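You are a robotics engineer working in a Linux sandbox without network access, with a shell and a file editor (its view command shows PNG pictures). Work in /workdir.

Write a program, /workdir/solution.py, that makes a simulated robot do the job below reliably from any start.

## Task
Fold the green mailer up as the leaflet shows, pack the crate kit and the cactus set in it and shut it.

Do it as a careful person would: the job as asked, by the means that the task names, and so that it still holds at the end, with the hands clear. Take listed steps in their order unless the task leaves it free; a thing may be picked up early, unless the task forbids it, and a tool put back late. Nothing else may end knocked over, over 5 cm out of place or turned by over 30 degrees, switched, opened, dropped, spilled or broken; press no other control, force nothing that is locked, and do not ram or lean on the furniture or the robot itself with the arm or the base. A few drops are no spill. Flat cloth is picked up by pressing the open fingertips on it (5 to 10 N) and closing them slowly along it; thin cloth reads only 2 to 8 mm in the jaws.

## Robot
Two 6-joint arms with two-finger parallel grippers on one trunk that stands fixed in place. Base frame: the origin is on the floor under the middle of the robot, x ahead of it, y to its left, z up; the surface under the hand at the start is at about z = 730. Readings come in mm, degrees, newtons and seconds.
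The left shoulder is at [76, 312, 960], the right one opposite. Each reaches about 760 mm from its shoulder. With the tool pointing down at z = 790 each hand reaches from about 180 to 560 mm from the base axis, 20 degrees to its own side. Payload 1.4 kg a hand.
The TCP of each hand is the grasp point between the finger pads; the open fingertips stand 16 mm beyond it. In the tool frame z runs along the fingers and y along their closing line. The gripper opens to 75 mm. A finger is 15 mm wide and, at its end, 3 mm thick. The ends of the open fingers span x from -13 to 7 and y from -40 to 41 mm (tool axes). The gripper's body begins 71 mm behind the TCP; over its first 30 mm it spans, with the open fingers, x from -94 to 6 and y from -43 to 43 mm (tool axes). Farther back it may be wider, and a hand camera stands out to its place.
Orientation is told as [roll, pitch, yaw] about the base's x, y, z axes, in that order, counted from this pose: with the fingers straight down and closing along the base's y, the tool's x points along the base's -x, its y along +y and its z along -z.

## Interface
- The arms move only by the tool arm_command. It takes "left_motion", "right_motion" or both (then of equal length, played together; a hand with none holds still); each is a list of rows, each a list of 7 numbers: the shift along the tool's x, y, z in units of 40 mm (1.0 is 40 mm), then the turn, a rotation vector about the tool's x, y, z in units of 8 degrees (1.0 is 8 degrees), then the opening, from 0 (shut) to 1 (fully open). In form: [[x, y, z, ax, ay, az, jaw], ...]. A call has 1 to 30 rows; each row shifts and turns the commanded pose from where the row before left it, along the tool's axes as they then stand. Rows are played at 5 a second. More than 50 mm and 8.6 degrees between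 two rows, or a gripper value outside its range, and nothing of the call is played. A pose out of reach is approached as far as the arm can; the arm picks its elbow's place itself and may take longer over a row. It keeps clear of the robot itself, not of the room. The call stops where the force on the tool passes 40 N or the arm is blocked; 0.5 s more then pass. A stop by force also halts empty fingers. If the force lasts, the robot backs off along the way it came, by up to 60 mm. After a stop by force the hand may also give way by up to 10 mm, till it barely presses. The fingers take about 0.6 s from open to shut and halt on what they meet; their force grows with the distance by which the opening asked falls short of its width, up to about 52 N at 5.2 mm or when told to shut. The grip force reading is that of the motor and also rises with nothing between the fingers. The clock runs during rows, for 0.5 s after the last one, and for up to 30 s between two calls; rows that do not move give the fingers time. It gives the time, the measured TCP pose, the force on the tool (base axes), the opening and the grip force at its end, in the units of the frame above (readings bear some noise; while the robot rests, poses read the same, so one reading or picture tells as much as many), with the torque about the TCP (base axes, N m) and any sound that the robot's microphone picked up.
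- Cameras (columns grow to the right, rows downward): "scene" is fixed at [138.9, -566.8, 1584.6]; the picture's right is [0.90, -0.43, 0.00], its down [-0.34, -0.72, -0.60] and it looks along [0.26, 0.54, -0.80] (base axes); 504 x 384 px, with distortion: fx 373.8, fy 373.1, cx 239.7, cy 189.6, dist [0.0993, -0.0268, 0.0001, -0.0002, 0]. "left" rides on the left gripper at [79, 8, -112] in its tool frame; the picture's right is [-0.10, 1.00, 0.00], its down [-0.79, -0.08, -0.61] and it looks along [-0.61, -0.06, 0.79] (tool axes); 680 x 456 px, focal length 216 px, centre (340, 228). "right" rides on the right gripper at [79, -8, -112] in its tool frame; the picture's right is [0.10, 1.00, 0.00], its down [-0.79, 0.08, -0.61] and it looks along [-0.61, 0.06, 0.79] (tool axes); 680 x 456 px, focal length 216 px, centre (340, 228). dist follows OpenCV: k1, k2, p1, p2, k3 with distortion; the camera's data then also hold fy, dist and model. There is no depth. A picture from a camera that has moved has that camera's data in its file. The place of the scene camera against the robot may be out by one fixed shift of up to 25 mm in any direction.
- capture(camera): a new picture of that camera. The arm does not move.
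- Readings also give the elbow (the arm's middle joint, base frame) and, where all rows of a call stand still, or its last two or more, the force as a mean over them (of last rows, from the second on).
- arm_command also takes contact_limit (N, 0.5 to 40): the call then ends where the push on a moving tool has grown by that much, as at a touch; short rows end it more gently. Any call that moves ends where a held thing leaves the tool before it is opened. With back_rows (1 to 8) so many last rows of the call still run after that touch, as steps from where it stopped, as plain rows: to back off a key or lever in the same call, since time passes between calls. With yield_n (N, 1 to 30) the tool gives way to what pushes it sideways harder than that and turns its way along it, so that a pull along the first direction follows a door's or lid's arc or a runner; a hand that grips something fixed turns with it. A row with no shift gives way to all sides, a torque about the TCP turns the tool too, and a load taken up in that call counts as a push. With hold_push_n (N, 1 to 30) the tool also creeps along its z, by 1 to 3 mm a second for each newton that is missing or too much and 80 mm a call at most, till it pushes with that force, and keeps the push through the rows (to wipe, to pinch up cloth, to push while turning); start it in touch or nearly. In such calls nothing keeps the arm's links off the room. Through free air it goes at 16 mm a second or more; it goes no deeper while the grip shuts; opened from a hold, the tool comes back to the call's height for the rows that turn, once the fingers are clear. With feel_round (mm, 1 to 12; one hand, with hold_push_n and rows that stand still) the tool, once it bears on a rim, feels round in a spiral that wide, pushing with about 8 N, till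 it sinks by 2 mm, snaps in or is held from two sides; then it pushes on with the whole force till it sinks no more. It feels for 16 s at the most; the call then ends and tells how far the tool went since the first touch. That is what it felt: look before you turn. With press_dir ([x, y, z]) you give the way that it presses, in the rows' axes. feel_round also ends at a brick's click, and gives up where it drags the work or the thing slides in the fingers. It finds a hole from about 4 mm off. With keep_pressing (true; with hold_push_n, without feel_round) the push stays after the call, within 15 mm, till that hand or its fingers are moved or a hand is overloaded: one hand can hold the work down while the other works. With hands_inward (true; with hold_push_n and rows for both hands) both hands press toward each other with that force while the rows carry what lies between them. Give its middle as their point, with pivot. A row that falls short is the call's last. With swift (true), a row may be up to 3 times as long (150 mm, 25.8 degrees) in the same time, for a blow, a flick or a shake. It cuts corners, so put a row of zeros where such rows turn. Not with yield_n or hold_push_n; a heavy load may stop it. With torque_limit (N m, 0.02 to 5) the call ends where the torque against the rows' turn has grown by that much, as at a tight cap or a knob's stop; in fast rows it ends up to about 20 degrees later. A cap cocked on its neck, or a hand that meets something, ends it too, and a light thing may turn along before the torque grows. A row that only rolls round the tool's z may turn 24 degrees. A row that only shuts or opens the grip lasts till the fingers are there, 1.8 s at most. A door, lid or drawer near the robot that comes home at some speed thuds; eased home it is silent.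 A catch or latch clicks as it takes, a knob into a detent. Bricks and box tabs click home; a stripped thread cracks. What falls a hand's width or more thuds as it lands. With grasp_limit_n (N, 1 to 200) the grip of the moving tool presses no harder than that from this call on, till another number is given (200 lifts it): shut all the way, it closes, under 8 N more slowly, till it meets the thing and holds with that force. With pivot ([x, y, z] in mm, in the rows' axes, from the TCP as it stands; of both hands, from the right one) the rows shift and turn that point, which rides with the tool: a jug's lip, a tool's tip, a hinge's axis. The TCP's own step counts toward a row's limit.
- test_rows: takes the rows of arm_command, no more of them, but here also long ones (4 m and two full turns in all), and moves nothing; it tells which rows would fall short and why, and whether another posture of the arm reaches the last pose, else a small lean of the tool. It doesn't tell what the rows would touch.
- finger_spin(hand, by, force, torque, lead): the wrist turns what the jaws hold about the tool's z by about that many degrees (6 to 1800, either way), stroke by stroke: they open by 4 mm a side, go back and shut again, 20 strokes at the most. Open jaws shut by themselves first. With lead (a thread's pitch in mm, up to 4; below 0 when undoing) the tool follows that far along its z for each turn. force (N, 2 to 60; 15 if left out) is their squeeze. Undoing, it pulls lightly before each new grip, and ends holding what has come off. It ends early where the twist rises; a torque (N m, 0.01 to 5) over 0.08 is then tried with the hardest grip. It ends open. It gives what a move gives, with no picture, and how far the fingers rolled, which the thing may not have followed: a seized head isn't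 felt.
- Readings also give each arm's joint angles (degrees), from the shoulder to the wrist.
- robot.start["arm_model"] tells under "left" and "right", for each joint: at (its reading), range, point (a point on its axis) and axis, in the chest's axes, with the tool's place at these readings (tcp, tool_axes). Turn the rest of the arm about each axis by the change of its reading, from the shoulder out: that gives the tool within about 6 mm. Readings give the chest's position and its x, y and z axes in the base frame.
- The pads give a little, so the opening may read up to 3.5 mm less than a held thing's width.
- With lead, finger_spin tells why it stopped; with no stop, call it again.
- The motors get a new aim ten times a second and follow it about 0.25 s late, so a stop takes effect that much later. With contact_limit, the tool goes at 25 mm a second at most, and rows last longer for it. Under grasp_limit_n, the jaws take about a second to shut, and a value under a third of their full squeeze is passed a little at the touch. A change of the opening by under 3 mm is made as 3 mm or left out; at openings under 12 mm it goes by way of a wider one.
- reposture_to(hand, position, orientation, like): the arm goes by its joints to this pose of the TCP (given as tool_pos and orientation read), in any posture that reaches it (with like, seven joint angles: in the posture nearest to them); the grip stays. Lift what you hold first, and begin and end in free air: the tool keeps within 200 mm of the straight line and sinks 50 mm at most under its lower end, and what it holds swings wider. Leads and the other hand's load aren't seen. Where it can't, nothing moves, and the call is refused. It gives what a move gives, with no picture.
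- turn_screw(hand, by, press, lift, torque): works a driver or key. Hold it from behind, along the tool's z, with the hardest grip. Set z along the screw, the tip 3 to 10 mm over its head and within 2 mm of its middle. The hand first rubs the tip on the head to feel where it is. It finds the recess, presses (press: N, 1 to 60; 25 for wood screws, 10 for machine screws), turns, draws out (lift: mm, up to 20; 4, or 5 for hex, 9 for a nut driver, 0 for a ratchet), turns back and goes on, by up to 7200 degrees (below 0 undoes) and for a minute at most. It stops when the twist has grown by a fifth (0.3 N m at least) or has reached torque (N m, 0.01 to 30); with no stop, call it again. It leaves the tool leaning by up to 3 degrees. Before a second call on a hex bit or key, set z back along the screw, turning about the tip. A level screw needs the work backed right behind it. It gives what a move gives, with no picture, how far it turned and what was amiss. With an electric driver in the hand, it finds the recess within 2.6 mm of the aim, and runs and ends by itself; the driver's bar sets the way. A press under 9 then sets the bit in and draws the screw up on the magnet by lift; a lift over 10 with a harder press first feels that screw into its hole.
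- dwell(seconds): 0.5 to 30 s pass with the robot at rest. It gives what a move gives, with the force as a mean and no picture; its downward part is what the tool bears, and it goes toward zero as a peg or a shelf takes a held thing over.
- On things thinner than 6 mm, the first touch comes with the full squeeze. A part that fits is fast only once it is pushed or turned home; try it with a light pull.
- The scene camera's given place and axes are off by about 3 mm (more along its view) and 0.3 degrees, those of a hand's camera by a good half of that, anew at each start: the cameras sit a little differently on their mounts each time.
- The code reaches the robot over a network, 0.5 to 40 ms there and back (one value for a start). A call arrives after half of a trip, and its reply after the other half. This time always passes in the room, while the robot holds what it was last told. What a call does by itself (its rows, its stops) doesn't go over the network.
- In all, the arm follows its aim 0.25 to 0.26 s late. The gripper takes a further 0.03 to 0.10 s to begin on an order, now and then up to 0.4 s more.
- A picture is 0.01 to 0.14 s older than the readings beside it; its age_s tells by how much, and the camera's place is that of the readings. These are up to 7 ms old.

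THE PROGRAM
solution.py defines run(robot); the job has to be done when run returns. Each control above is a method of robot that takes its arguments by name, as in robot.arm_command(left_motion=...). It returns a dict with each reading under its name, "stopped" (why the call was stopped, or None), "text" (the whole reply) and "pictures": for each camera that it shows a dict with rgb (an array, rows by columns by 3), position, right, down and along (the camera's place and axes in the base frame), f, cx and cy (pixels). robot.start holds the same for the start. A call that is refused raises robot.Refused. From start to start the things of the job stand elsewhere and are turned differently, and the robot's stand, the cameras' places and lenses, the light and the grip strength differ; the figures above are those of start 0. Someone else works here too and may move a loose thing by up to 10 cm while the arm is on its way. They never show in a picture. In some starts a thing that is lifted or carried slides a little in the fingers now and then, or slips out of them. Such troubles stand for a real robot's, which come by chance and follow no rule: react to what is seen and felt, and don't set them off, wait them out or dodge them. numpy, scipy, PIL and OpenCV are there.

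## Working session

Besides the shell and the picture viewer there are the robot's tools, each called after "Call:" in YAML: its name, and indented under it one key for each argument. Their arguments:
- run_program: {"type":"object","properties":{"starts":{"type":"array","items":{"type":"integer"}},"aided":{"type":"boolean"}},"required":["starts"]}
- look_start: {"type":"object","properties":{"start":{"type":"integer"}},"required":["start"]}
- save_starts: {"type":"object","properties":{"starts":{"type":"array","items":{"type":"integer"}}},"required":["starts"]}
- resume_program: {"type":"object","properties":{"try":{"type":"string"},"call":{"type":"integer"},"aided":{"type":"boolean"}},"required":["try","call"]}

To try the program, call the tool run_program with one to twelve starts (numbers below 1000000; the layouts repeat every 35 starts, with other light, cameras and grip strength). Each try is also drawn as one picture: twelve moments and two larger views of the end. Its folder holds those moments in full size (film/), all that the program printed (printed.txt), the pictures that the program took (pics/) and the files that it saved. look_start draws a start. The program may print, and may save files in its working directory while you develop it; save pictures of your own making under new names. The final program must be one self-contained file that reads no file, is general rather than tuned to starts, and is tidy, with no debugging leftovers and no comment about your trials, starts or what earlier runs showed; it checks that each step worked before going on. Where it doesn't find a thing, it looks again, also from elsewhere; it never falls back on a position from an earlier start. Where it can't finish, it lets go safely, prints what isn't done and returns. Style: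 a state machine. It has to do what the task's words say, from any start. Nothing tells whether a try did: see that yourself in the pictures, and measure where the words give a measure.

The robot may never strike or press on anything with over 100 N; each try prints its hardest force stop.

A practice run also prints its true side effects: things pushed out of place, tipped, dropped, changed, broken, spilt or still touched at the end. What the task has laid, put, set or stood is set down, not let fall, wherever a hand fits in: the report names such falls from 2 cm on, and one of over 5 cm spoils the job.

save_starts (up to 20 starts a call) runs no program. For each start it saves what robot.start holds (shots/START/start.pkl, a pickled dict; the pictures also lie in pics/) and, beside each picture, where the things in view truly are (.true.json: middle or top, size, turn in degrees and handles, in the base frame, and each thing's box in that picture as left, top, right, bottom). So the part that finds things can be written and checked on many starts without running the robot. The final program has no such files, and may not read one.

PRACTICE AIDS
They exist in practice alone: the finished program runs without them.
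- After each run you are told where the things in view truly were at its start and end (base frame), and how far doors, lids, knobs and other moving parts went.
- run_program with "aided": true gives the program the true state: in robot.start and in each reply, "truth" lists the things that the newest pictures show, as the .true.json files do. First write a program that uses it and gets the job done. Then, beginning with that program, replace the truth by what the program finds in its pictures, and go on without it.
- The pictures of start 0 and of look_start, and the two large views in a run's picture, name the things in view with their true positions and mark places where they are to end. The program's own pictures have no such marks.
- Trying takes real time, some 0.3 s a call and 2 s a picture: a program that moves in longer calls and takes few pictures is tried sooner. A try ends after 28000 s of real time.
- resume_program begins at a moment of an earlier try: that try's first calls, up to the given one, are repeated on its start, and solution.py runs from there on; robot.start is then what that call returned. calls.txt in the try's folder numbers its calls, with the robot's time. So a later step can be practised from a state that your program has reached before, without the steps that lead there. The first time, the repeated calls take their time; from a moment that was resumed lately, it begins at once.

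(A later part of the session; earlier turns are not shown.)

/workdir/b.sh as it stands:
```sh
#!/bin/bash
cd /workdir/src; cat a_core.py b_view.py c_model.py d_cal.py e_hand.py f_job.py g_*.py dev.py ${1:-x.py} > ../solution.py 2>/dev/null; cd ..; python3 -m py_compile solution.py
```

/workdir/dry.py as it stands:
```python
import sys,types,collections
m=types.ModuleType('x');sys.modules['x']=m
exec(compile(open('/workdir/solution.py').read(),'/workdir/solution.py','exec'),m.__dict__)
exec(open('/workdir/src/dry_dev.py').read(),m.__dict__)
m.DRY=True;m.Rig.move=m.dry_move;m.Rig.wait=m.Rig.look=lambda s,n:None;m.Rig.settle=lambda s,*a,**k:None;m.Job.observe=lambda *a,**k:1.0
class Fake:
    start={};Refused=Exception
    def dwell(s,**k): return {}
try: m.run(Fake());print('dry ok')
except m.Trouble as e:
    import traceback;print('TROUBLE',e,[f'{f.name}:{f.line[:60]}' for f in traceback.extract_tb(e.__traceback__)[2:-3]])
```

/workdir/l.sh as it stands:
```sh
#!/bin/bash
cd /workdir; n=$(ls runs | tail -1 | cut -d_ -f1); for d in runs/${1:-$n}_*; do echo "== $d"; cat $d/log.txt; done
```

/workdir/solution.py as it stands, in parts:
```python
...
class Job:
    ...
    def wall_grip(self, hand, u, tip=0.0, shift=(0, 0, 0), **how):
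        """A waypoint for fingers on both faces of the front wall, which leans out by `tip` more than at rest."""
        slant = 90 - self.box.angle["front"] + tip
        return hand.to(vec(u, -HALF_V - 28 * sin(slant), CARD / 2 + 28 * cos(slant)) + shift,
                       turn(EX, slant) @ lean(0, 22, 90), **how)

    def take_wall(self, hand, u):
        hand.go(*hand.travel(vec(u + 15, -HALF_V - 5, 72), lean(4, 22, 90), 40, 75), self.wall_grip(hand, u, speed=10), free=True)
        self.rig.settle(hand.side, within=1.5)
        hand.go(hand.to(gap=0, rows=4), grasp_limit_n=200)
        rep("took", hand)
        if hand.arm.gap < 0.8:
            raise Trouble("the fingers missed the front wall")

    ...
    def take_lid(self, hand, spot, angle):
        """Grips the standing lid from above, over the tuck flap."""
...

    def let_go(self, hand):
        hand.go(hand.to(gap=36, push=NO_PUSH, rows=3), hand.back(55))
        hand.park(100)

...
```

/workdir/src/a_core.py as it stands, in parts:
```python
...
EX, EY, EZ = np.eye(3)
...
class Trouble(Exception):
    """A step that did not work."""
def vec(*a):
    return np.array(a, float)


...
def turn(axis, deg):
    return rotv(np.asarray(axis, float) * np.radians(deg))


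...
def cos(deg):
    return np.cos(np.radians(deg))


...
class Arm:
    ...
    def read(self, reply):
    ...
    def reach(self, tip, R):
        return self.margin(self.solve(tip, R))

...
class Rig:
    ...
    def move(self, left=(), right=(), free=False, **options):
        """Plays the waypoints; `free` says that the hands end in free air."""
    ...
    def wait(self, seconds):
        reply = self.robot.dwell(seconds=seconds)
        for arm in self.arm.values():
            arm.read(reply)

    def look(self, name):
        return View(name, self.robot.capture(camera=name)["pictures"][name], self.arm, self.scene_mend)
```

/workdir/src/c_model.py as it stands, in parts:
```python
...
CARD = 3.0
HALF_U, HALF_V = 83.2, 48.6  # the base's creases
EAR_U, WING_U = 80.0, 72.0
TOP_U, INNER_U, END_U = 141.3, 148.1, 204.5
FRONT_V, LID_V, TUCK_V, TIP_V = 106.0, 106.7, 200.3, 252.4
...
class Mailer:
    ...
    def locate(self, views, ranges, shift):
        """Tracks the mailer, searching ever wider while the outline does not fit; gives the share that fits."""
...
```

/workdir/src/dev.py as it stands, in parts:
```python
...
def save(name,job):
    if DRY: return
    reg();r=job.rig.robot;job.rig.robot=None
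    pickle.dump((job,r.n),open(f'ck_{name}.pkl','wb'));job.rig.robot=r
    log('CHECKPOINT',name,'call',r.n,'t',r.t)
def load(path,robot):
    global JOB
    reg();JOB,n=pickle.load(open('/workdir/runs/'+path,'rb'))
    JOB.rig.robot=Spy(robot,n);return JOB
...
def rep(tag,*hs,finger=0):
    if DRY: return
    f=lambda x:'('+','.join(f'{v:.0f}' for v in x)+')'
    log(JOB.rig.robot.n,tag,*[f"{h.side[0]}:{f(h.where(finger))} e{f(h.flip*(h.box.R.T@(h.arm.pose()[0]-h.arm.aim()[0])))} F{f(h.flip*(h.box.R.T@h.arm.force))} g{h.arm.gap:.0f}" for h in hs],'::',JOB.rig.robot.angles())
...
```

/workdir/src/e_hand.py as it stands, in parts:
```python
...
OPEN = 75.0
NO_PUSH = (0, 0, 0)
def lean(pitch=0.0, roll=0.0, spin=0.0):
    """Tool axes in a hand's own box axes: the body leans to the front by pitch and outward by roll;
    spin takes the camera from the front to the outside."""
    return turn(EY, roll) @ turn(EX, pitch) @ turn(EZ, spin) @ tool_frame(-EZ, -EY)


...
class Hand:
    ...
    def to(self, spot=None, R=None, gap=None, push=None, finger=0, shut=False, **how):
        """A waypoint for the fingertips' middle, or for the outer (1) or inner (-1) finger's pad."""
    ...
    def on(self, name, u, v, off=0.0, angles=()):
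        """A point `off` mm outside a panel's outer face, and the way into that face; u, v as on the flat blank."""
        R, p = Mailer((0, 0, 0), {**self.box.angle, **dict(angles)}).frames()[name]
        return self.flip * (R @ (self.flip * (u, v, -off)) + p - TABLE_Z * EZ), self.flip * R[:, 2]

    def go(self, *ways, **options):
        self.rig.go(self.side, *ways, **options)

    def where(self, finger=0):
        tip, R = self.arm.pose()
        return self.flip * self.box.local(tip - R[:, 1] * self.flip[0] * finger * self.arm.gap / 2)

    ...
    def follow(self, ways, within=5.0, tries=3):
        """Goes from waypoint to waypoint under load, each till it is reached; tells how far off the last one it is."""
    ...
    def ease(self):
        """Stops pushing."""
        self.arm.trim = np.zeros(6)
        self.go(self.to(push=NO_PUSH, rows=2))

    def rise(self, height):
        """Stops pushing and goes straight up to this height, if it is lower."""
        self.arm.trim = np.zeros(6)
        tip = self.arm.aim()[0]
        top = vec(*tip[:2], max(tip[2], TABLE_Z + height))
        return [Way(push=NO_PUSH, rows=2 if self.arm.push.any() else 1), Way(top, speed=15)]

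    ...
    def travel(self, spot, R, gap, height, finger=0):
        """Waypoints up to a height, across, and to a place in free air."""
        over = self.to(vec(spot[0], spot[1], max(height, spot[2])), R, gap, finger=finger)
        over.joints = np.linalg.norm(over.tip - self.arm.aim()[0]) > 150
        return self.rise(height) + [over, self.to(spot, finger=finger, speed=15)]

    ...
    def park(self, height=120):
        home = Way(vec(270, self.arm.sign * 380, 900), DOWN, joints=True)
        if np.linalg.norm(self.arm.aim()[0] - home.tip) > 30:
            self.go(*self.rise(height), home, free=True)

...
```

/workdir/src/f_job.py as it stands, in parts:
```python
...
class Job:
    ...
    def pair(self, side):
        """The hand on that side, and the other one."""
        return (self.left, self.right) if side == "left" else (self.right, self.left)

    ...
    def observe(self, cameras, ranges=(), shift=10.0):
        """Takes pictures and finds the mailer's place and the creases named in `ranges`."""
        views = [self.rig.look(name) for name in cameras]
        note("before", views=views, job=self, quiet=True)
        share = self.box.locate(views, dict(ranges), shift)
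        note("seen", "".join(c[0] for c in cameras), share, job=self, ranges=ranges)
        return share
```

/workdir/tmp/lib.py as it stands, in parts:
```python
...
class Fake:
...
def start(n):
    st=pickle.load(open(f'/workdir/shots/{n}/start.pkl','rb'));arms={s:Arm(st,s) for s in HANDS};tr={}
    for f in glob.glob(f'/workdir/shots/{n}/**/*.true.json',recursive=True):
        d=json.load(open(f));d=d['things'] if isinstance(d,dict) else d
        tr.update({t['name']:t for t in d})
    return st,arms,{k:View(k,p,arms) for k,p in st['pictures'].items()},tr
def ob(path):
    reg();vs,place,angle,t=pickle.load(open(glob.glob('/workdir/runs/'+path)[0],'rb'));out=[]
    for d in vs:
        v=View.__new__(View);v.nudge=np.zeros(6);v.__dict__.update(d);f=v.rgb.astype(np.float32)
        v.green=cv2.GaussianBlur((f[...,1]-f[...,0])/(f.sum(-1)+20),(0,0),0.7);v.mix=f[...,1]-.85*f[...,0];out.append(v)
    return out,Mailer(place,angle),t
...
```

```bash
cd /workdir && ./l.sh
```

```text
== runs/045_start0
117 took l:(41,-51,27) e(3,-1,-2) F(-1,1,1) g2 :: F=86 B=80 Lfe=-8 Rfe=-6 |405,-19,-91
120 seen r 0.95 [404.4  -6.  -89. ] B~78 Lfe~0 Rfe~-6 Rbe~0 :: Rw=4 |405,-18,-91
122 10 r:(110,51,12) e(-2,0,-2) F(1,5,-3) g0 :: F=89 Rbe=12 |404,-18,-91 tilt 2
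123 32 r:(109,41,16) e(-2,2,1) F(1,4,-2) g0 :: Rbe=26 |403,-18,-92 tilt 3
124 54 r:(109,30,15) e(1,1,1) F(3,1,-1) g0 :: Rbe=46 |403,-18,-92 tilt 2
125 76 r:(94,18,13) e(-1,-3,-1) F(1,2,-3) g0 :: F=87 Rbe=77 |403,-18,-92
126 98 r:(82,16,14) e(-0,-1,0) F(2,0,-0) g0 :: Rbe=97 |403,-18,-91
127 120 r:(71,19,14) e(2,0,0) F(1,1,-1) g0 :: Rbe=114 |404,-18,-91
128 142 r:(59,26,14) e(1,1,0) F(1,-1,2) g0 :: B=74 Rbe=136 |404,-17,-91
129 158 r:(51,36,17) e(-0,5,3) F(0,0,-1) g0 :: B=70 Rbe=158 |404,-17,-91
134 seen r 0.94 [404.2  -5.  -88.8] B~67 Lfe~0 Rfe~-6 Rbe~94 :: Rbe=95 |404,-17,-91
137 4 r:(111,-49,21) e(-4,5,2) F(-2,-0,-1) g0 :: Rfe=11 |406,-16,-90
139 26 r:(112,-43,21) e(-2,-2,2) F(-1,-3,0) g0 :: Rfe=19 |407,-15,-89
140 48 r:(108,-31,20) e(-1,-3,1) F(-0,-4,2) g0 :: Rfe=40 |407,-15,-89
141 70 r:(101,-21,19) e(3,-1,-0) F(1,-3,2) g0 :: Rfe=61 |407,-15,-89
143 92 r:(87,-14,16) e(2,1,-3) F(1,0,-0) g0 :: Rfe=88 |407,-15,-89
144 114 r:(73,-16,18) e(1,-0,-1) F(1,-2,1) g0 :: Rfe=114 |407,-15,-89
145 136 r:(60,-24,18) e(1,-3,-2) F(1,2,-0) g0 :: Rfe=142 |407,-15,-89
146 153 r:(55,-32,17) e(2,-3,-2) F(0,2,-1) g0 :: Rfe=158 |407,-15,-90
151 seen r 0.90 [405.7  -3.2 -87.8] B~67 Lfe~0 Rfe~-1 Rbe~94 :: Rfe=95 |407,-15,-90
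154 9 r:(113,-44,20) e(-1,7,1) F(-0,-1,1) g0 ::  |407,-15,-90
155 31 r:(111,-38,20) e(-1,0,1) F(0,-2,1) g0 ::  |407,-15,-90
156 53 r:(105,-29,21) e(-2,-3,2) F(0,-1,1) g0 ::  |407,-15,-90
158 75 r:(93,-21,20) e(-2,-2,1) F(0,-2,2) g0 ::  |407,-15,-90
160 97 r:(82,-17,18) e(-1,-1,-1) F(1,-1,2) g0 :: Rfe=99 |407,-15,-90
161 119 r:(70,-18,17) e(1,-1,-2) F(1,-2,0) g0 :: Rfe=118 |407,-15,-90
163 141 r:(62,-28,14) e(4,-5,-5) F(1,-0,-1) g0 :: Rfe=142 |407,-15,-90
164 153 r:(55,-29,19) e(2,-1,0) F(1,2,-2) g0 :: Rfe=150 |407,-15,-90
169 seen r 0.95 [405.6  -3.1 -88. ] B~67 Lfe~0 Rfe~90 Rbe~94 :: Rfe=95 |406,-15,-90
174 took r:(39,-47,29) e(-1,3,-0) F(0,-0,0) g2 ::  |411,-15,-90
177 seen l 0.97 [410.4  -4.6 -87.8] B~68 Lfe~-8 Lbe~2 Rfe~90 ::  |411,-15,-90
179 12 l:(111,52,14) e(-2,1,1) F(-1,5,-2) g0 :: B=73 Lbe=11 |410,-15,-90 tilt 2
180 34 l:(111,43,16) e(-1,2,2) F(-0,5,-2) g0 :: B=76 Lbe=26 |410,-15,-90 tilt 2
181 56 l:(107,33,15) e(0,2,1) F(0,3,-1) g0 :: Lbe=45 |410,-15,-90
182 78 l:(93,22,12) e(-0,-2,-2) F(1,1,-2) g0 :: Lbe=75 |410,-15,-90
183 100 l:(82,20,12) e(2,-1,-2) F(2,2,-2) g0 :: B=74 Lbe=90 |410,-15,-90
184 122 l:(70,22,12) e(2,-1,-2) F(1,2,-2) g0 :: B=70 Lbe=109 |410,-15,-90
185 144 l:(60,28,11) e(4,-2,-4) F(2,1,2) g0 :: B=67 Lbe=125 |411,-15,-90
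187 158 l:(53,34,9) e(3,-2,-5) F(1,-1,0) g0 :: B=64 Lbe=141 |412,-16,-91
192 seen l 0.97 [411.5  -5.6 -88.6] B~61 Lfe~-7 Lbe~82 Rfe~90 :: Lbe=84 |412,-16,-91
194 3 l:(111,-52,20) e(-2,4,2) F(-1,-3,0) g0 :: Lfe=11 |412,-16,-91
195 25 l:(111,-46,21) e(-3,-4,2) F(0,-4,2) g0 :: F=85 Lfe=21 |413,-16,-91
196 47 l:(107,-32,21) e(-2,-3,2) F(2,-5,2) g0 :: Lfe=46 |413,-16,-91
197 69 l:(99,-21,18) e(1,-0,-1) F(2,-4,2) g0 :: Lfe=66 |413,-16,-91
198 91 l:(87,-13,17) e(1,2,-2) F(3,-1,2) g0 :: Lfe=88 |413,-16,-91
199 113 l:(76,-16,17) e(3,0,-2) F(2,-1,2) g0 :: Lfe=107 |413,-16,-91
200 135 l:(61,-24,16) e(0,-3,-3) F(1,2,0) g0 :: Lfe=137 |413,-16,-91
201 153 l:(55,-31,16) e(3,-2,-2) F(1,3,-1) g0 :: Lfe=153 |413,-16,-91
206 seen l 0.91 [412.8  -5.5 -89. ] B~61 Lfe~-0 Lbe~82 Rfe~90 :: Lfe=93 |413,-16,-91
209 10 l:(113,-44,21) e(-1,7,2) F(-0,-2,1) g0 ::  |413,-16,-91
210 32 l:(110,-36,20) e(-2,1,1) F(0,-2,2) g0 ::  |413,-16,-91
211 54 l:(104,-28,19) e(-3,-3,0) F(1,-2,0) g0 ::  |413,-16,-91
212 76 l:(92,-24,20) e(-2,-5,1) F(1,-2,0) g0 ::  |413,-16,-91
213 98 l:(82,-21,18) e(0,-6,-1) F(1,-0,1) g0 :: Lfe=98 |413,-16,-91
215 120 l:(69,-19,18) e(0,-2,-1) F(1,-1,0) g0 :: Lfe=120 |413,-16,-91
217 142 l:(60,-27,17) e(2,-4,-2) F(-0,2,-2) g0 :: Lfe=142 |413,-16,-91
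218 153 l:(54,-30,17) e(2,-1,-2) F(-0,2,-0) g0 :: Lfe=149 |413,-16,-91
223 seen l 0.92 [412.2  -5.6 -88.9] B~61 Lfe~-0 Lbe~82 Rfe~90 :: Lfe=93 |413,-16,-91
226 10 l:(113,-43,21) e(-1,8,2) F(-0,-3,2) g0 ::  |413,-15,-91
227 32 l:(109,-36,21) e(-3,1,2) F(1,-1,1) g0 ::  |413,-15,-91
228 54 l:(104,-29,19) e(-2,-3,-0) F(1,-2,1) g0 ::  |413,-15,-91
230 76 l:(93,-20,20) e(-2,-1,1) F(-0,0,-0) g0 ::  |413,-15,-91
232 98 l:(82,-17,19) e(-0,-1,-0) F(1,-3,1) g0 :: Lfe=99 |413,-15,-91
233 120 l:(71,-20,18) e(2,-3,-1) F(1,-2,0) g0 :: Lfe=119 |413,-15,-91
235 142 l:(60,-28,16) e(3,-4,-3) F(0,0,-1) g0 :: Lfe=142 |413,-15,-91
236 153 l:(55,-30,16) e(2,-2,-3) F(0,3,-1) g0 :: Lfe=151 |413,-15,-91
241 seen l 0.92 [412.4  -4.7 -88.7] B~61 Lfe~-0 Lbe~82 Rfe~90 :: Lfe=93 |413,-15,-91
244 10 l:(113,-43,21) e(-2,8,2) F(-2,-0,1) g0 ::  |413,-15,-91
245 32 l:(111,-37,19) e(-2,0,0) F(-0,-3,1) g0 ::  |413,-15,-91
246 54 l:(104,-29,19) e(-3,-3,0) F(1,-1,1) g0 ::  |413,-15,-91
248 76 l:(94,-23,18) e(-1,-4,-1) F(1,-0,0) g0 ::  |413,-15,-91
249 98 l:(82,-18,17) e(0,-3,-2) F(1,-1,2) g0 :: Lfe=97 |413,-15,-91
250 120 l:(71,-21,17) e(2,-4,-2) F(2,-1,0) g0 :: Lfe=119 |413,-15,-91
252 142 l:(60,-29,15) e(2,-5,-4) F(-1,1,-1) g0 :: Lfe=144 |413,-15,-91
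253 153 l:(55,-30,18) e(2,-1,-1) F(-0,2,-1) g0 :: Lfe=150 |413,-15,-91
258 seen l 0.97 [412.3  -5.1 -88.6] B~61 Lfe~87 Lbe~82 Rfe~90 :: Lfe=93 |413,-15,-91
CHECKPOINT ears call 261 t 569.10
```

```bash
cd /workdir && sed -n 110,248p src/c_model.py; cat tmp/o3.py; python3 tmp/o3.py 045_start0/ob_206.pkl '{"left front ear":(-10,115),"left back ear":(-10,115),"back":(55,95)}'
```

```text
        """How far along each ray the first panel is met."""
        nearest = np.full(len(rays), np.inf)
        for name, (R, p) in frames.items():
            o, d = (origin - p) @ R, rays @ R
            for w in levels:
                t = (w - o[2]) / (d[:, 2] + 1e-12)
                met = (t > 0) & (t < nearest) & PANELS[name].holds(o[:2] + t[:, None] * d[:, :2])
                nearest[met] = t[met]
        return nearest

    def outline(self, view, names=PANELS):
        """The rim points where green should end in this picture: panel, point, pixel, normal."""
        frames, parts = self.frames(), []
        for name in names:
            (R, p), (points, normals, cut) = frames[name], RIMS[name]
            face = CARD if (view.p - p) @ R[:, 2] > CARD / 2 else 0.0
            near, far = ((points + EZ * w) @ R.T + p for w in (face, CARD - face))
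            parts.append((np.full(len(cut), list(PANELS).index(name)), near, far, normals @ R.T,
                          np.cross(normals, EZ) @ R.T, cut))
        owner, near, far, out, along, cut = (np.concatenate(x) for x in zip(*parts))
        uv = view.project(near)
        n = (view.project(near + along) - uv)[:, ::-1] * (1, -1)
        n /= np.linalg.norm(n, axis=1)[:, None] + 1e-9
        n *= np.sign(((view.project(near + out) - uv) * n).sum(1))[:, None]
        band = ((view.project(far) - uv) * n).sum(1)
        thick = ~cut & (band > 0)  # a fold's back is green as well
        near[thick], uv[thick] = far[thick], view.project(far[thick])
        z = (near - view.p) @ view.R[:, 2]
        ok = (z > 20) & (sample(view.free, uv) > 0.99)
        owner, near, uv, n, band, cut, z = (x[ok] for x in (owner, near, uv, n, band, cut, z))
        ok = self.depth(frames, view.p, view.rays(uv), [CARD / 2]) > z - 4
        inside, close, beyond = (np.isfinite(self.depth(frames, view.p, view.rays(uv + k * n), [0.0, CARD]))
                                 for k in (-3.5, 2.0, 4.5))
        ok &= inside & ((cut & (band > 1.6)) | ~(close | beyond))
        return owner[ok], near[ok], uv[ok], n[ok]

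    def matches(self, view, reach, names=PANELS):
        """Rim points with their panel, the pixels from there to the green's edge, and the way to it."""
        owner, points, uv, n = self.outline(view, names)
        off, found = view.edges(uv, n, reach)
        return owner, points, np.where(found, off, np.inf), n

    def fit(self, views, loose=(), shift=10.0, names=PANELS, reaches=(12, 8, 5, 3, 2)):
        """Moves the place, the `loose` creases and, slightly, the cameras until the outline lies on the
        pictures' edges; gives the share of the outline that fits."""
        loose, own = list(loose), 3 + len(loose)
        spread = np.r_[shift, shift, shift / 3, [12.0] * len(loose), np.tile([1.2] * 3 + [0.5] * 3, len(views))]
        first = np.r_[self.place, [self.angle[k] for k in loose], np.zeros(6 * len(views))]
        moves = np.array([[k in lineage(name) for k in loose] for name in PANELS], bool)
        x = np.r_[first[:own], np.ravel([view.nudge for view in views])]
        for reach in reaches:
            frames, rows, errors = self.frames(), [], []
            for number, view in enumerate(views):
                owner, points, off, n = self.matches(view, reach, names)
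                pulls = [EX, EY, np.cross(EZ, points - self.at(0, 0, 0)) * np.radians(1)]
                for i, k in enumerate(loose):
                    (R, p), panel = frames[k], PANELS[k]
                    pulls.append(np.cross(R @ panel.axis, points - R @ panel.hinge - p)
                                 * np.radians(1) * moves[owner, i, None])
                pulls += [-EX, -EY, -EZ] + [np.cross(a, view.p - points) * np.radians(1) for a in (EX, EY, EZ)]
                uv, jac = view.project(points), np.zeros((len(n), len(x)))
                jac[:, np.r_[:own, own + 6 * number + np.arange(6)]] = np.column_stack(
                    [((view.project(points + d) - uv) * n).sum(1) for d in pulls])
                rows.append(jac)
                errors.append(off)
            off = np.concatenate(errors)
            jac, err, step = np.vstack(rows)[np.isfinite(off)], off[np.isfinite(off)], np.zeros(len(x))
            for _ in range(6):
                weight = 0.2 / (1 + ((err - jac @ step) / max(0.7, reach / 4)) ** 2)
                normal = jac.T @ (jac * weight[:, None]) + np.diag(spread ** -2.0)
                step = np.linalg.solve(normal, jac.T @ (err * weight) + (first - x) / spread ** 2)
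            x = x + step
            self.place = x[:3].copy()
            self.angle.update(zip(loose, x[3:]))
            for view, nudge in zip(views, x[own:].reshape(-1, 6)):
                view.mend(nudge)
        return (np.abs(err - jac @ step) < 1.5).sum() / max(len(off), 40)

    def scan(self, views, name, low, high):
        """Tries one crease's angles; keeps the best and gives how many rim points speak for it."""
        names = [k for k in PANELS if name in lineage(k)]
        angles, scores = np.arange(low, high + 0.1, 2.0 if len(names) > 2 else 3.0), []
        for angle in angles:
            self.angle[name] = angle
            off = np.concatenate([self.matches(view, 4, names)[2] for view in views])
            scores.append((1.4 * np.exp(-off ** 2 / 8) - 0.4).sum())
        self.angle[name] = angles[np.argmax(scores)]
        return max(scores)

    def track(self, views, ranges, shift):
        """Finds the place and the creases that lie somewhere in their ranges; gives the share that fits."""
        steady = [k for k in PANELS if not set(lineage(k)) & set(ranges)]
        for names in (steady, PANELS):
            self.fit(views, (), shift, names)
            for name, span in ranges.items():
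                self.scan(views, name, *span)
        return self.fit(views, ranges, shift, reaches=(4, 3, 2))

    def cover(self, views, places):
        """For each place: how well the mailer's shape covers green and leaves the rest free."""
        own = Mailer((0, 0, 0), self.angle).frames()
        grid = np.mgrid[-208:209:13, -104:254:13].reshape(2, -1).T + 0.1
        body = np.vstack([np.pad(grid[PANELS[name].holds(grid)], ((0, 0), (0, 1))) @ R.T + p + R[:, 2] * CARD / 2
                          for name, (R, p) in own.items()])
        c, s = np.cos(np.radians(places[:, 2:])), np.sin(np.radians(places[:, 2:]))
        points = np.stack([places[:, :1] + c * body[:, 0] - s * body[:, 1],
                           places[:, 1:2] + s * body[:, 0] + c * body[:, 1], 0 * c + body[:, 2]], -1)
        return sum(sample(np.clip((view.green - GREEN) * 40, -1, 1) * view.free, view.project(points)).mean(1)
                   for view in views)

    def search(self, views, span, spin):
        """Looks for the mailer within `span` mm and `spin` degrees of its last place."""
        step = max(span / 12, 4.0)
        while step > 2:
            ks, turns = np.arange(-span, span + 1, step), np.arange(-spin, spin + 0.1, step / 2)
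            places = self.place + np.stack(np.meshgrid(ks, ks, turns), -1).reshape(-1, 3)
            scores = np.concatenate([self.cover(views, part) for part in np.array_split(places, len(places) // 2000 + 1)])
            self.place = places[scores.argmax()]
            span, spin, step = step * 1.5, step * 0.75, step / 2.5
        return scores.max()

    def locate(self, views, ranges, shift):
        """Tracks the mailer, searching ever wider while the outline does not fit; gives the share that fits."""
        guesses = [{name: angle} for name in list(ranges)[:1] for angle in np.linspace(*ranges[name], 6)] or [{}]
        best = (-1.0, None)
        for span, guess in [(0, {})] + [(span, guess) for span in (40, 110) for guess in guesses]:
            trial = Mailer(self.place, {**self.angle, **guess})
            for view in views:
                view.mend(np.zeros(6))
            if span:
                trial.search(views, span, span / 4)
            share = trial.track(views, ranges, 10 if span else shift)
            if share > best[0] + 0.02:
                best = share, trial
            if share > SURE:
                break
        if best[0] > LIKELY:
            self.place, self.angle = best[1].place, best[1].angle
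        return best[0]
exec(open('/workdir/tmp/lib.py').read())
vs,m,t=ob(sys.argv[1]);R=eval(sys.argv[2]);s=m.locate(vs,R,10);print(s,m.place,{k:round(float(m.angle[k]),1) for k in R})
mont([draw(v,m) for v in vs],3,size=(312,466))
0.9138888888888889 [412.7  -5.6 -89.1] {'left front ear': -0.4, 'left back ear': 82.3, 'back': 61.0}
```

View /workdir/tmp/a.png

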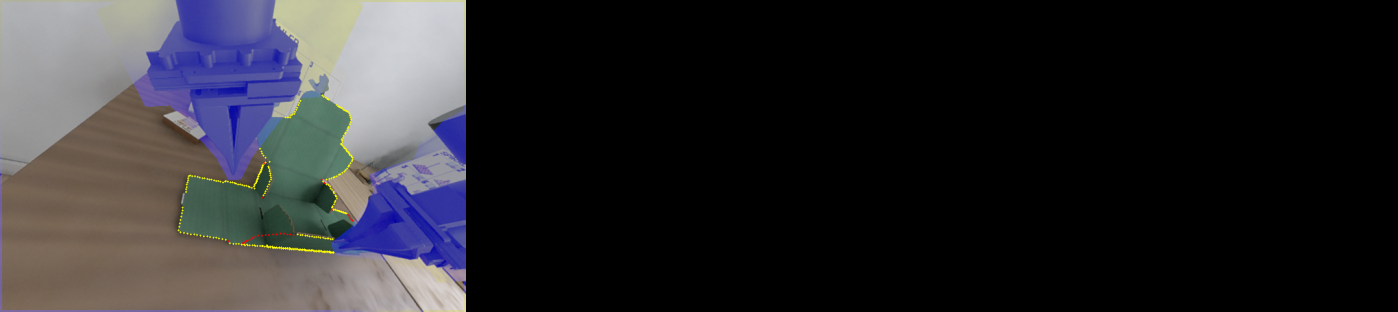

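```bash
cd /workdir && sed -i 's/scores.append((1.4 \* np.exp(-off \*\* 2 \/ 8) - 0.4).sum())/scores.append((1.75 * np.exp(-off ** 2 \/ 8) - 0.75).sum())/' src/c_model.py && ./b.sh && cat > tmp/t5.py <<'E'
exec(open('/workdir/tmp/lib.py').read())
import glob
for f in sorted(glob.glob('/workdir/runs/045*/ob_*.pkl')):
    vs,m,t=ob(f.split('runs/')[1]);s=vs[0].name
    R={"back":(55,95),s+" front ear":(-10,115),s+" back ear":(-10,115)}
    sh=m.locate(vs,R,10);print(f[-7:],round(sh,2),[(round(float(m.angle[k])),round(t.get(k,-99))) for k in R])
E
python3 tmp/t5.py
```

```text
120.pkl 0.95 [(78, 80), (-6, -6), (0, -1)]
134.pkl 0.94 [(67, 70), (-6, -6), (94, 95)]
151.pkl 0.94 [(67, 70), (91, 95), (94, 95)]
169.pkl 0.95 [(67, 70), (90, 95), (94, 95)]
177.pkl 0.97 [(68, 70), (-8, -8), (2, -1)]
192.pkl 0.97 [(61, 63), (-7, -8), (82, 84)]
206.pkl 0.96 [(61, 63), (89, 93), (82, 84)]
223.pkl 0.97 [(61, 63), (88, 93), (82, 84)]
241.pkl 0.97 [(61, 63), (88, 93), (82, 84)]
258.pkl 0.96 [(61, 63), (87, 93), (82, 84)]
```

```bash
cd /workdir && cat > src/g_3.py <<'E'

    def let_go(self, hand, distance=55):
        hand.go(hand.to(gap=40, push=NO_PUSH, rows=3), hand.back(distance))
        hand.park(100)

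    def hold_lid(self, hand):
        """Takes the standing lid from above and stands the back wall nearly upright on the table."""
        box = self.box
        self.take_lid(hand, hand.on("lid", 15, LID_V + 82, -CARD / 2)[0], box.angle["back"] + box.angle["lid"])
        box.angle["back"] = 85
        hand.go(hand.to(hand.on("lid", 15, LID_V + 82, -CARD / 2)[0], turn(EX, box.angle["lid"] - 5) @ lean(0, 24, 90),
                        push=(0, 0, -4), speed=6, rows=3))

    def fold_ear(self, side, end):
        actor, holder = self.pair(side)
        name = "%s %s ear" % (side, end)
        if end == "back":
            self.hold_lid(holder)
        else:
            self.take_wall(holder, 38)
            holder.go(holder.to(push=(0, 0, -6), rows=2))
        for attempt in range(4):
            actor.go(*actor.travel(vec(175, -10, 90), lean(10, 28), 0, 90), free=True)
            self.observe([side], {"back": (65, 95), name: (-10, 115)}, 10)
            if self.box.angle[name] > 76 or attempt == 3:
                break
            self.push_ear(actor, name)
        self.let_go(holder, 85 if end == "back" else 55)
        actor.park()
        if self.box.angle[name] <= 76:
            raise Trouble("the %s does not stay in" % name)

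    def push_ear(self, hand, name):
        """Pushes an ear round its crease with the shut fingers, and holds it until the crease has set."""
        back = "back" in name
        top = 154 if back else 151

        def contact(angle, load=0.0, shift=(0, 0, 0), **how):
            spot, inward = hand.on(name, EAR_U + 34, 60 if back else -67, 5, {name: angle})
            R = turn(EZ, np.interp(angle, (0, 90, 150), (10, -25, -46))) @ lean(0, 52) if back else lean(0, 44, 90)
            spot[2] = 16 if back else 19
            return hand.to(spot + shift, R, 0, load * inward, **how)

        first = self.box.angle[name] - 25
        away = vec(55, 5, 30) if back else vec(20, -5, 55)
        hand.go(*hand.rise(70), contact(first, shift=away, speed=20), contact(first, speed=12))
        for t in (*np.arange(first + 35, top - 10, 25), top):
            if hand.follow([contact(t, 1.5, speed=8)], 6, 2) > 12:
                break
        else:
            self.rig.wait(12)
        rep("%.0f" % t, hand)
        hand.ease()
        hand.go(*[contact(a, speed=10) for a in np.linspace(t - 25, min(t - 30, 70), 3)],
                contact(min(t - 30, 70), shift=(40, 0, 35), speed=15))
E
cat > src/x.py <<'E'
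@guard
def run(robot):
    j=load('042_start0/ck_back.pkl',robot)
    for s,e in (('right','back'),('left','back'),('left','front'),('right','front')):
        j.fold_ear(s,e)
    j.observe(['left','right'],{'back':(55,95)});save('ears',j)
E
./b.sh; python3 dry.py | sort | uniq -c | sort -rn | head -8 | cut -c1-250
```

```text
      1 TROUBLE the left hand cannot reach [487.  45. 951.] ['run:j.fold_ear(s,e)', 'fold_ear:self.hold_lid(holder)', 'hold_lid:self.take_lid(hand, hand.on("lid", 15, LID_V + 82, -CARD / 2', 'take_lid:hand.go(*hand.travel(spot - 90 * R[:, 2], R, OPEN
```

Call:
resume_program:
  try: "042_start0"
  call: 112
  aided: true

```text
start 0: the program ran to its end; ended at 256 s after 0 calls; force stops 0; side effects: none; picture: runs/046_start0/film.png
truly, at the start (base frame, mm): green mailer middle [398.0, 28.0, 731.0], turned -102.0 degrees; crate kit middle [585.0, 206.0, 738.0], turned -118.0 degrees; green mailer inside top [402.0, 27.0, 733.0], turned -102.0 degrees; cactus set middle [526.0, -179.0, 738.0], turned -158.0 degrees; stair tread middle [271.0, -570.0, 772.0], turned -180.0 degrees; stair tread middle [368.0, -570.0, 772.0], turned -180.0 degrees; newel post middle [470.0, -542.0, 769.0], turned 180.0 degrees; glazed roof panel middle [118.0, -560.0, 738.0], turned 180.0 degrees; stair tread middle [271.0, -662.0, 772.0], turned -180.0 degrees; stair tread middle [368.0, -662.0, 772.0], turned -180.0 degrees; pole sleeve middle [520.0, -542.0, 763.0], turned 180.0 degrees; green mailer left inner wall middle [434.0, 200.0, 731.0], turned to -0.0 degrees (shut 90.0, open 0.0); tiled stair base middle [520.0, -675.0, 839.0], turned 180.0 degrees; green mailer right inner wall middle [363.0, -145.0, 731.0], turned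 to -0.0 degrees (shut 90.0, open 0.0); green mailer left wall top middle [428.0, 169.0, 731.0], turned to -0.0 degrees (shut 90.0, open 0.0); green mailer right wall top middle [369.0, -114.0, 731.0], turned to -0.0 degrees (shut 90.0, open 0.0)
truly, at the end (base frame, mm): green mailer middle [404.0, -19.0, 731.0], turned -91.0 degrees; crate kit middle [585.0, 206.0, 738.0], turned -118.0 degrees; green mailer inside top [408.0, -19.0, 733.0], turned -91.0 degrees; cactus set middle [526.0, -179.0, 738.0], turned -158.0 degrees; stair tread middle [271.0, -570.0, 772.0], turned -180.0 degrees; stair tread middle [368.0, -570.0, 772.0], turned -180.0 degrees; glazed roof panel middle [118.0, -560.0, 738.0], turned 180.0 degrees; green mailer right inner wall middle [400.0, -195.0, 734.0], turned to 1.2 degrees (shut 90.0, open 0.0); newel post middle [470.0, -542.0, 769.0], turned 180.0 degrees; green mailer left inner wall middle [409.0, 157.0, 732.0], turned to 0.2 degrees (shut 90.0, open 0.0); green mailer right wall top middle [400.0, -164.0, 732.0], turned to 1.1 degrees (shut 90.0, open 0.0); green mailer right front ear middle [348.0, -118.0, 759.0], turned to -6.4 degrees (shut 90.0, open 0.0); stair tread middle [271.0, -662.0, 772.0], turned -180.0 degrees; green mailer left wall top middle [408.0, 126.0, 732.0], turned to 0.3 degrees (shut 90.0, open 0.0); green mailer left front ear middle [353.0, 83.0, 759.0], turned to -8.0 degrees (shut 90.0, open 0.0); stair tread middle [368.0, -662.0, 772.0], turned -180.0 degrees
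truly, parts that move: green mailer left inner wall turns from 90 (shut) to 0 (open) degrees: -0 at the start, -0 to 0.2 on the way, 0.2 at the end; green mailer right inner wall turns from 90 (shut) to 0 (open) degrees: -0 at the start, -0 to 1.2 on the way, 1.2 at the end; green mailer left wall top turns from 90 (shut) to 0 (open) degrees: -0 at the start, -0 to 0.3 on the way, 0.3 at the end; green mailer right wall top turns from 90 (shut) to 0 (open) degrees: -0 at the start, -0 to 1.1 on the way, 1.1 at the end; green mailer right front ear turns from 90 (shut) to 0 (open) degrees: -6.4 at the start, -6.4 to -6.4 on the way, -6.4 at the end; green mailer left front ear turns from 90 (shut) to 0 (open) degrees: -8 at the start, -8 to -8 on the way, -8 at the end
```

```bash
cd /workdir && ./l.sh
```

```text
== runs/046_start0
EXC Trouble('the left hand cannot reach [487.  45. 951.]') ['hold_lid:self.take_lid(hand, hand.on("lid", 15, LID_V + 82,', 'take_lid:hand.go(*hand.travel(spot - 90 * R[:, 2], R, OPEN,', 'plan:raise Trouble("the %s hand cannot reach %s" % (arm']
```

```bash
cd /workdir && cat tmp/lib.py | head -40; cat > tmp/r1.py <<'E'
exec(open('/workdir/tmp/lib.py').read())
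j=Job(Fake(start(0))) if 'Fake' in globals() else None
h=j.left
for x0 in (400,415):
  j.box.place=vec(x0,-10,-90)
  for roll in (24,35):
    for v,w in ((50,140),(70,140),(60,210),(75,210)):
      print(x0,roll,v,w,[ (p,round(h.arm.reach(*(lambda w:(w.tip,w.R))(h.to(vec(15,v,w),turn(EX,p)@lean(0,roll,90)))))) for p in (-10,-5,0,5,10,15)])
E
python3 tmp/r1.py
```

```text
import sys,types,glob
exec(open('/workdir/solution.py').read().split('@guard')[0])
exec(open('/workdir/src/dry_dev.py').read())
class Fake:
    start={};Refused=Exception
def start(n):
    st=pickle.load(open(f'/workdir/shots/{n}/start.pkl','rb'));arms={s:Arm(st,s) for s in HANDS};tr={}
    for f in glob.glob(f'/workdir/shots/{n}/**/*.true.json',recursive=True):
        d=json.load(open(f));d=d['things'] if isinstance(d,dict) else d
        tr.update({t['name']:t for t in d})
    return st,arms,{k:View(k,p,arms) for k,p in st['pictures'].items()},tr
def ob(path):
    reg();vs,place,angle,t=pickle.load(open(glob.glob('/workdir/runs/'+path)[0],'rb'));out=[]
    for d in vs:
        v=View.__new__(View);v.nudge=np.zeros(6);v.__dict__.update(d);f=v.rgb.astype(np.float32)
        v.green=cv2.GaussianBlur((f[...,1]-f[...,0])/(f.sum(-1)+20),(0,0),0.7);v.mix=f[...,1]-.85*f[...,0];out.append(v)
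    return out,Mailer(place,angle),t
def draw(v,m=None,reach=3,sc=1):
    im=(255*(v.rgb[...,::-1]/255.)**.7).astype(np.uint8);im[v.free<.5,0]=160
    im=cv2.resize(im,None,fx=sc,fy=sc)
    if m is not None:
        o,P,off,n=m.matches(v,reach)
        for p,e in zip(v.project(P),off): cv2.circle(im,tuple(int(round(x)) for x in (p+.5)*sc-.5),1,(0,255,255) if abs(e)<1.5 else (0,0,255),-1)
    return im if v.name=='scene' else im[::-1,::-1].copy()
def mont(ims,c,name='a',size=None):
    h,w=size or ims[0].shape[:2];ims=[cv2.resize(i,(w,h),interpolation=cv2.INTER_AREA) for i in ims]
    while len(ims)%c: ims.append(ims[0]*0)
    cv2.imwrite(f'/workdir/tmp/{name}.png',np.vstack([np.hstack(ims[k:k+c]) for k in range(0,len(ims),c)]))Traceback (most recent call last):
  File "/workdir/tmp/r1.py", line 2, in <module>
    j=Job(Fake(start(0))) if 'Fake' in globals() else None
          ~~~~^^^^^^^^^^
TypeError: Fake() takes no arguments
```

```bash
cd /workdir && cat >> tmp/lib.py <<'E'

def job(n=0,place=(405,-10,-90)):
    f=Fake();f.start=start(n)[0];j=Job(f);j.box.place=vec(*place);return j
def rch(h,spot,R):
    w=h.to(vec(*spot),R);return round(h.arm.reach(w.tip,w.R))
E
cat > tmp/r1.py <<'E'
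exec(open('/workdir/tmp/lib.py').read())
j=job();h=j.left
for x0 in (400,415):
  j.box.place=vec(x0,-10,-90)
  for roll in (24,35):
    for v,w in ((50,140),(70,140),(60,210),(75,210)):
      print(x0,roll,v,w,[rch(h,(15,v,w),turn(EX,p)@lean(0,roll,90)) for p in (-10,-5,0,5,10,15)])
E
python3 tmp/r1.py
```

```text
400 24 50 140 [13, 23, 32, 40, 47, 55]
400 24 70 140 [2, 17, 28, 36, 45, 52]
400 24 60 210 [-99, -99, 12, 22, 31, 39]
400 24 75 210 [-99, -99, 6, 19, 28, 37]
400 35 50 140 [28, 36, 44, 52, 59, 63]
400 35 70 140 [22, 32, 40, 48, 56, 61]
400 35 60 210 [7, 18, 27, 35, 43, 50]
400 35 75 210 [-99, 13, 24, 32, 41, 48]
415 24 50 140 [6, 19, 29, 37, 45, 53]
415 24 70 140 [-99, 11, 24, 33, 42, 50]
415 24 60 210 [-99, -99, 6, 19, 28, 37]
415 24 75 210 [-99, -99, -99, 14, 25, 35]
415 35 50 140 [24, 33, 41, 49, 57, 62]
415 35 70 140 [17, 28, 37, 46, 54, 60]
415 35 60 210 [-99, 13, 24, 32, 41, 48]
415 35 75 210 [-99, 4, 19, 29, 38, 46]
```

```bash
cd /workdir && python3 - <<'E'
p='src/g_3.py';s=open(p).read()
a=s.index('    def hold_lid');b=s.index('    def fold_ear')
s=s[:a]+'''    def hold_lid(self, hand):
        """Takes the standing lid from above and stands the back wall nearly upright on the table."""
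        box, R = self.box, turn(EX, 6) @ lean(0, 35, 90)
        spot = hand.on("lid", 15, LID_V + 82, -CARD / 2)[0] + 8 * EY
        hand.go(*hand.travel(spot - 85 * R[:, 2], R, OPEN, 200), hand.to(spot, speed=15), free=True)
        box.angle["back"] = 86
        spot = hand.on("lid", 15, LID_V + 82, -CARD / 2)[0]
        hand.go(hand.to(spot, turn(EX, box.angle["lid"] - 4) @ lean(0, 35, 90), speed=8), hand.to(gap=0, rows=6),
                hand.to(push=(0, 0, -4), rows=3))
        rep("lid", hand)
        if hand.arm.gap < 0.8:
            raise Trouble("the fingers missed the lid")

    def leave_lid(self, hand):
        R = turn(EX, 6) @ lean(0, 35, 90)
        hand.go(hand.to(push=NO_PUSH, rows=2), hand.to(gap=OPEN, rows=3), hand.to(hand.where() - 85 * R[:, 2] + 8 * EY, R, speed=15))
        hand.park()

'''+s[b:]
s=s.replace('''        self.let_go(holder, 85 if end == "back" else 55)
''','''        (self.leave_lid if end == "back" else self.let_go)(holder)
''').replace('def let_go(self, hand, distance=55)','def let_go(self, hand)').replace('hand.back(distance)','hand.back(55)')
open(p,'w').write(s)
E
./b.sh; python3 dry.py | sort | uniq -c | sort -rn | head -8 | cut -c1-250
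```

```text
     21   tight ['tuck/L13 -3'] ['follow:self.trace([way])', 'trace:self.go(*ways[k:k + step])']
      4   tight ['tuck/L13 -3'] ['fold_ear:actor.go(*actor.travel(vec(175, -10, 90)']
      3   tight ['tuck/L13 -3'] ['push_ear:hand.ease()', 'ease:self.go(self.to(push=NO_PUSH, rows=2))']
      3   tight ['tuck/L13 -3'] ['fold_ear:self.push_ear(actor, name)', 'push_ear:hand.go(*hand.rise(70), contact(first, s']
      3   tight ['tuck/L13 -3'] ['fold_ear:self.push_ear(actor, name)', 'push_ear:hand.go(*[contact(a, speed=10) for a in ']
      1 TROUBLE the right back ear does not stay in []
      1   tight ['tuck/L13 -3'] ['fold_ear:self.hold_lid(holder)', 'hold_lid:hand.go(hand.to(spot, turn(EX, box.angle']
      1   tight ['tuck/L13 -3'] ['fold_ear:(self.leave_lid if end == "back" else se', 'leave_lid:hand.go(hand.to(push=NO_PUSH, rows=2), h']
```

```bash
cd /workdir && sed -i 's/hand.on("lid", 15, LID_V + 82/hand.on("lid", 25, LID_V + 84/; s/^        hand.ease()$/        self.box.angle[name] = 0.6 * t\n        hand.ease()/' src/g_3.py && ./b.sh; python3 dry.py | sort | uniq -c | sort -rn | head -8 | cut -c1-200
```

```text
      7   tight ['tuck/R15 -3'] ['follow:self.trace([way])', 'trace:self.go(*ways[k:k + step])']
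      7   tight ['tuck/L12 -3'] ['follow:self.trace([way])', 'trace:self.go(*ways[k:k + step])']
      7   tight ['front/R15 2'] ['follow:self.trace([way])', 'trace:self.go(*ways[k:k + step])']
      2   tight ['tuck/R15 -3'] ['fold_ear:actor.go(*actor.travel(vec(175, -10, 90)']
      2   tight ['tuck/L12 -3'] ['fold_ear:actor.go(*actor.travel(vec(175, -10, 90)']
      2   tight ['front/R15 2'] ['fold_ear:actor.go(*actor.travel(vec(175, -10, 90)']
      1 dry ok
      1   tight ['tuck/R15 -3'] ['fold_ear:self.push_ear(actor, name)', 'push_ear:hand.go(*hand.rise(70), contact(first, s']
```

Call:
resume_program:
  try: "042_start0"
  call: 112
  aided: true

```text
start 0: the program ran to its end; ended at 481 s after 93 calls; force stops 0; side effects: none; picture: runs/047_start0/film.png
truly, at the start (base frame, mm): green mailer middle [398.0, 28.0, 731.0], turned -102.0 degrees; crate kit middle [585.0, 206.0, 738.0], turned -118.0 degrees; green mailer inside top [402.0, 27.0, 733.0], turned -102.0 degrees; cactus set middle [526.0, -179.0, 738.0], turned -158.0 degrees; stair tread middle [271.0, -570.0, 772.0], turned -180.0 degrees; stair tread middle [368.0, -570.0, 772.0], turned -180.0 degrees; newel post middle [470.0, -542.0, 769.0], turned 180.0 degrees; glazed roof panel middle [118.0, -560.0, 738.0], turned 180.0 degrees; stair tread middle [271.0, -662.0, 772.0], turned -180.0 degrees; stair tread middle [368.0, -662.0, 772.0], turned -180.0 degrees; pole sleeve middle [520.0, -542.0, 763.0], turned 180.0 degrees; green mailer left inner wall middle [434.0, 200.0, 731.0], turned to -0.0 degrees (shut 90.0, open 0.0); tiled stair base middle [520.0, -675.0, 839.0], turned 180.0 degrees; green mailer right inner wall middle [363.0, -145.0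, 731.0], turned to -0.0 degrees (shut 90.0, open 0.0); green mailer left wall top middle [428.0, 169.0, 731.0], turned to -0.0 degrees (shut 90.0, open 0.0); green mailer right wall top middle [369.0, -114.0, 731.0], turned to -0.0 degrees (shut 90.0, open 0.0)
truly, at the end (base frame, mm): green mailer middle [408.0, -20.0, 731.0], turned -91.0 degrees; crate kit middle [585.0, 206.0, 738.0], turned -118.0 degrees; green mailer inside top [412.0, -20.0, 733.0], turned -91.0 degrees; cactus set middle [526.0, -179.0, 738.0], turned -158.0 degrees; stair tread middle [271.0, -570.0, 772.0], turned -180.0 degrees; stair tread middle [368.0, -570.0, 772.0], turned -180.0 degrees; glazed roof panel middle [118.0, -560.0, 738.0], turned 180.0 degrees; green mailer right inner wall middle [406.0, -196.0, 733.0], turned to 1.0 degrees (shut 90.0, open 0.0); newel post middle [470.0, -542.0, 769.0], turned 180.0 degrees; green mailer left inner wall middle [410.0, 157.0, 732.0], turned to 0.1 degrees (shut 90.0, open 0.0); green mailer right wall top middle [406.0, -164.0, 732.0], turned to 0.9 degrees (shut 90.0, open 0.0); stair tread middle [271.0, -662.0, 772.0], turned -180.0 degrees; green mailer left wall top middle [410.0, 125.0, 732.0], turned to 0.2 degrees (shut 90.0, open 0.0); pole sleeve middle [520.0, -542.0, 763.0], turned 180.0 degrees; stair tread middle [368.0, -662.0, 772.0], turned -180.0 degrees; green mailer right outer wall middle [406.0, -132.0, 732.0], turned to 0.4 degrees (shut 90.0, open 0.0)
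truly, parts that move: green mailer left inner wall turns from 90 (shut) to 0 (open) degrees: -0 at the start, -0 to 0.2 on the way, 0.1 at the end; green mailer right inner wall turns from 90 (shut) to 0 (open) degrees: -0 at the start, -0 to 1.2 on the way, 1 at the end; green mailer left wall top turns from 90 (shut) to 0 (open) degrees: -0 at the start, -0 to 0.3 on the way, 0.2 at the end; green mailer right wall top turns from 90 (shut) to 0 (open) degrees: -0 at the start, -0 to 1.1 on the way, 0.9 at the end; green mailer right front ear turns from 90 (shut) to 0 (open) degrees: -6.4 at the start, -6.5 to 158.9 on the way, 95.1 at the end; green mailer left front ear turns from 90 (shut) to 0 (open) degrees: -8 at the start, -8 to 152 on the way, 90.7 at the end; green mailer tuck flap turns from 90 (shut) to 0 (open) degrees: -0.3 at the start, -0.3 to 0.8 on the way, 0.8 at the end; green mailer lid turns from 90 (shut) to 0 (open) degrees: -0.1 at the start, -0.1 to 2.1 on the way, 1 at the end
```

```bash
cd /workdir && ./l.sh
```

```text
== runs/047_start0
114 lid l:(24,53,141) e(-1,-1,-2) F(1,-1,4) g2 :: F=84 B=87 Lfe=-8 Rfe=-6 Rw=4 |404,-19,-91
116 seen r 0.71 [402.   -7.8 -88.9] B~85 Rfe~0 Rbe~-1 ::  |404,-19,-91
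126 154 r:(54,27,13) e(2,-2,-3) F(0,-1,2) g0 :: Rbe=144 |403,-19,-91
130 seen r 0.75 [401.4  -7.8 -89. ] B~85 Rfe~0 Rbe~85 :: lid=2 Rbe=86 |403,-19,-91
135 lid r:(24,56,143) e(0,3,1) F(0,-2,4) g2 ::  |402,-19,-91
137 seen l 0.67 [400.7  -8.4 -89.2] B~86 Lfe~0 Lbe~-0 ::  |402,-19,-91
146 154 l:(54,28,13) e(2,-1,-3) F(2,-0,1) g0 :: Lbe=142 |402,-20,-91
150 seen l 0.73 [400.2  -9.3 -89. ] B~85 Lfe~0 Lbe~83 :: Lbe=84 |402,-20,-91
158 took r:(40,-50,28) e(0,-0,-1) F(0,2,-0) g2 :: B=81 |402,-20,-91
161 seen l 0.98 [401.7 -10.  -88.9] B~80 Lfe~-8 Rfe~0 ::  |402,-20,-91
171 151 l:(54,-29,18) e(1,-1,-0) F(-0,2,-1) g0 :: Lfe=152 |404,-21,-92
175 seen l 0.98 [404.3 -11.5 -89.8] B~79 Lfe~87 Rfe~0 :: Lfe=91 |404,-21,-92
182 took l:(40,-49,29) e(1,0,-0) F(-0,1,-0) g2 ::  |407,-21,-92
185 seen r 0.96 [405.   -8.3 -89.6] B~78 Lfe~87 Rfe~-6 ::  |407,-21,-91
196 151 r:(55,-32,16) e(2,-4,-3) F(1,1,-2) g0 :: B=79 Rfe=159 |408,-20,-91
200 seen r 0.96 [406.8  -7.4 -88.9] B~77 Rfe~92 :: Rfe=95 |408,-20,-91
205 seen lr 0.95 [409.2  -8.2 -88.9] B~78 ::  |408,-20,-91
CHECKPOINT ears call 205 t 480.90
```

```bash
cd /workdir && cat > src/g_4.py <<'E'

    def roll_side(self, side):
        """Lifts the side panel, rolls it over the ears and pinches it till its tab is in the slot."""
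        actor, holder = self.pair(side)

        def under(angle, reach=108, shift=(0, 0, 0), **how):
            spot, inward = actor.on(side + " outer", HALF_U + reach, -8, 5, {side + " outer": angle})
            return actor.to(spot + shift, lean(20, np.interp(angle, (30, 90), (55, 40))), 0, **how)

        def over(angle, **how):
            top = min(angle, 97)
            roll = np.interp(angle, (0, 60, 90, 120, 150, 175), (40, 27, 25, 19, 9, 0))
            spot, inward = actor.on(side + " inner", INNER_U + 40, -8, np.interp(angle, (60, 130), (4, 0)),
                                    {side + " outer": 90, side + " top": top, side + " inner": angle - top})
            gap = max(0.0, (np.interp(angle, (0, 45, 90, 130), (80, 94, 93, 86)) - spot[0]) / cos(roll))
            return actor.to(spot, lean(20, roll), gap, inward * np.interp(angle, (90, 140), (1.5, 0)), finger=-1, **how)

        self.take_wall(holder, 40)
        actor.go(*actor.travel(vec(175, -10, 90), lean(10, 28), 0, 90), free=True)
        self.observe([side], {"back": (60, 95)}, 10)
        actor.go(under(0, 150, (0, 0, 50), speed=20), free=True)
        holder.go(self.wall_grip(holder, 40, 0, (0, 0, 10), speed=8), self.wall_grip(holder, 40, 18, (0, 0, 38), speed=8))
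        actor.go(under(0, 145, (0, 0, 20), speed=12), under(0, 108, (0, 0, 18), speed=10), under(0, 108, (0, 0, 40), speed=8))
        self.rig.look(side); rep("under", actor, holder)
        self.rig.move(**{side: [under(30, rows=8), actor.to(rows=2)],
                         holder.side: [self.wall_grip(holder, 40, -3, rows=8), holder.to(push=(0, 0, -6), rows=2)]})
        actor.go(*[under(t, speed=12) for t in (45, 60, 75, 88)])
        self.rig.look(side); rep("up", actor, holder)
        for t in (15, 40, 65, 90, 110, 130, 150, 168):
            actor.follow([over(t, speed=8)], 8, 2)
            rep("over %d" % t, actor, finger=-1)
        self.rig.look(side)
        actor.ease()
        actor.go(actor.to(vec(80, -8, 18), lean(20), 0, rows=6), grasp_limit_n=25)
        self.rig.look(side); rep("pinched", actor, holder)
        actor.go(actor.to(gap=30, rows=3), actor.back(70), grasp_limit_n=200)
        actor.go(*actor.travel(vec(175, -10, 90), lean(10, 28), 0, 90), free=True)
        self.box.angle.update({side + " " + part: 90 for part in ("outer", "top", "inner", "front ear", "back ear")})
        self.observe([side], {"back": (60, 95)}, 10)
        self.let_go(holder)
        actor.park()
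E
cat > src/x.py <<'E'
@guard
def run(robot):
    j=load('047_start0/ck_ears.pkl',robot)
    j.roll_side('right');save('side1',j)
E
./b.sh; python3 dry.py | sort | uniq -c | sort -rn | head -12 | cut -c1-200
```

```text
      1 dry ok
      1   tight ['arms 6'] ['roll_side:actor.go(actor.to(gap=30, rows=3), actor']
      1   tight ['arms 17'] ['roll_side:actor.ease()', 'ease:self.go(self.to(push=NO_PUSH, rows=2))']
      1   tight ['arms 17'] ['follow:self.trace([way])', 'trace:self.go(*ways[k:k + step])']
      1   tight ['arms 13'] ['roll_side:actor.go(*actor.travel(vec(175, -10, 90)']
      1   tight ['arms 13', 'right front ear/R12 2'] ['roll_side:actor.go(actor.to(vec(80, -8, 18), lean(']
```

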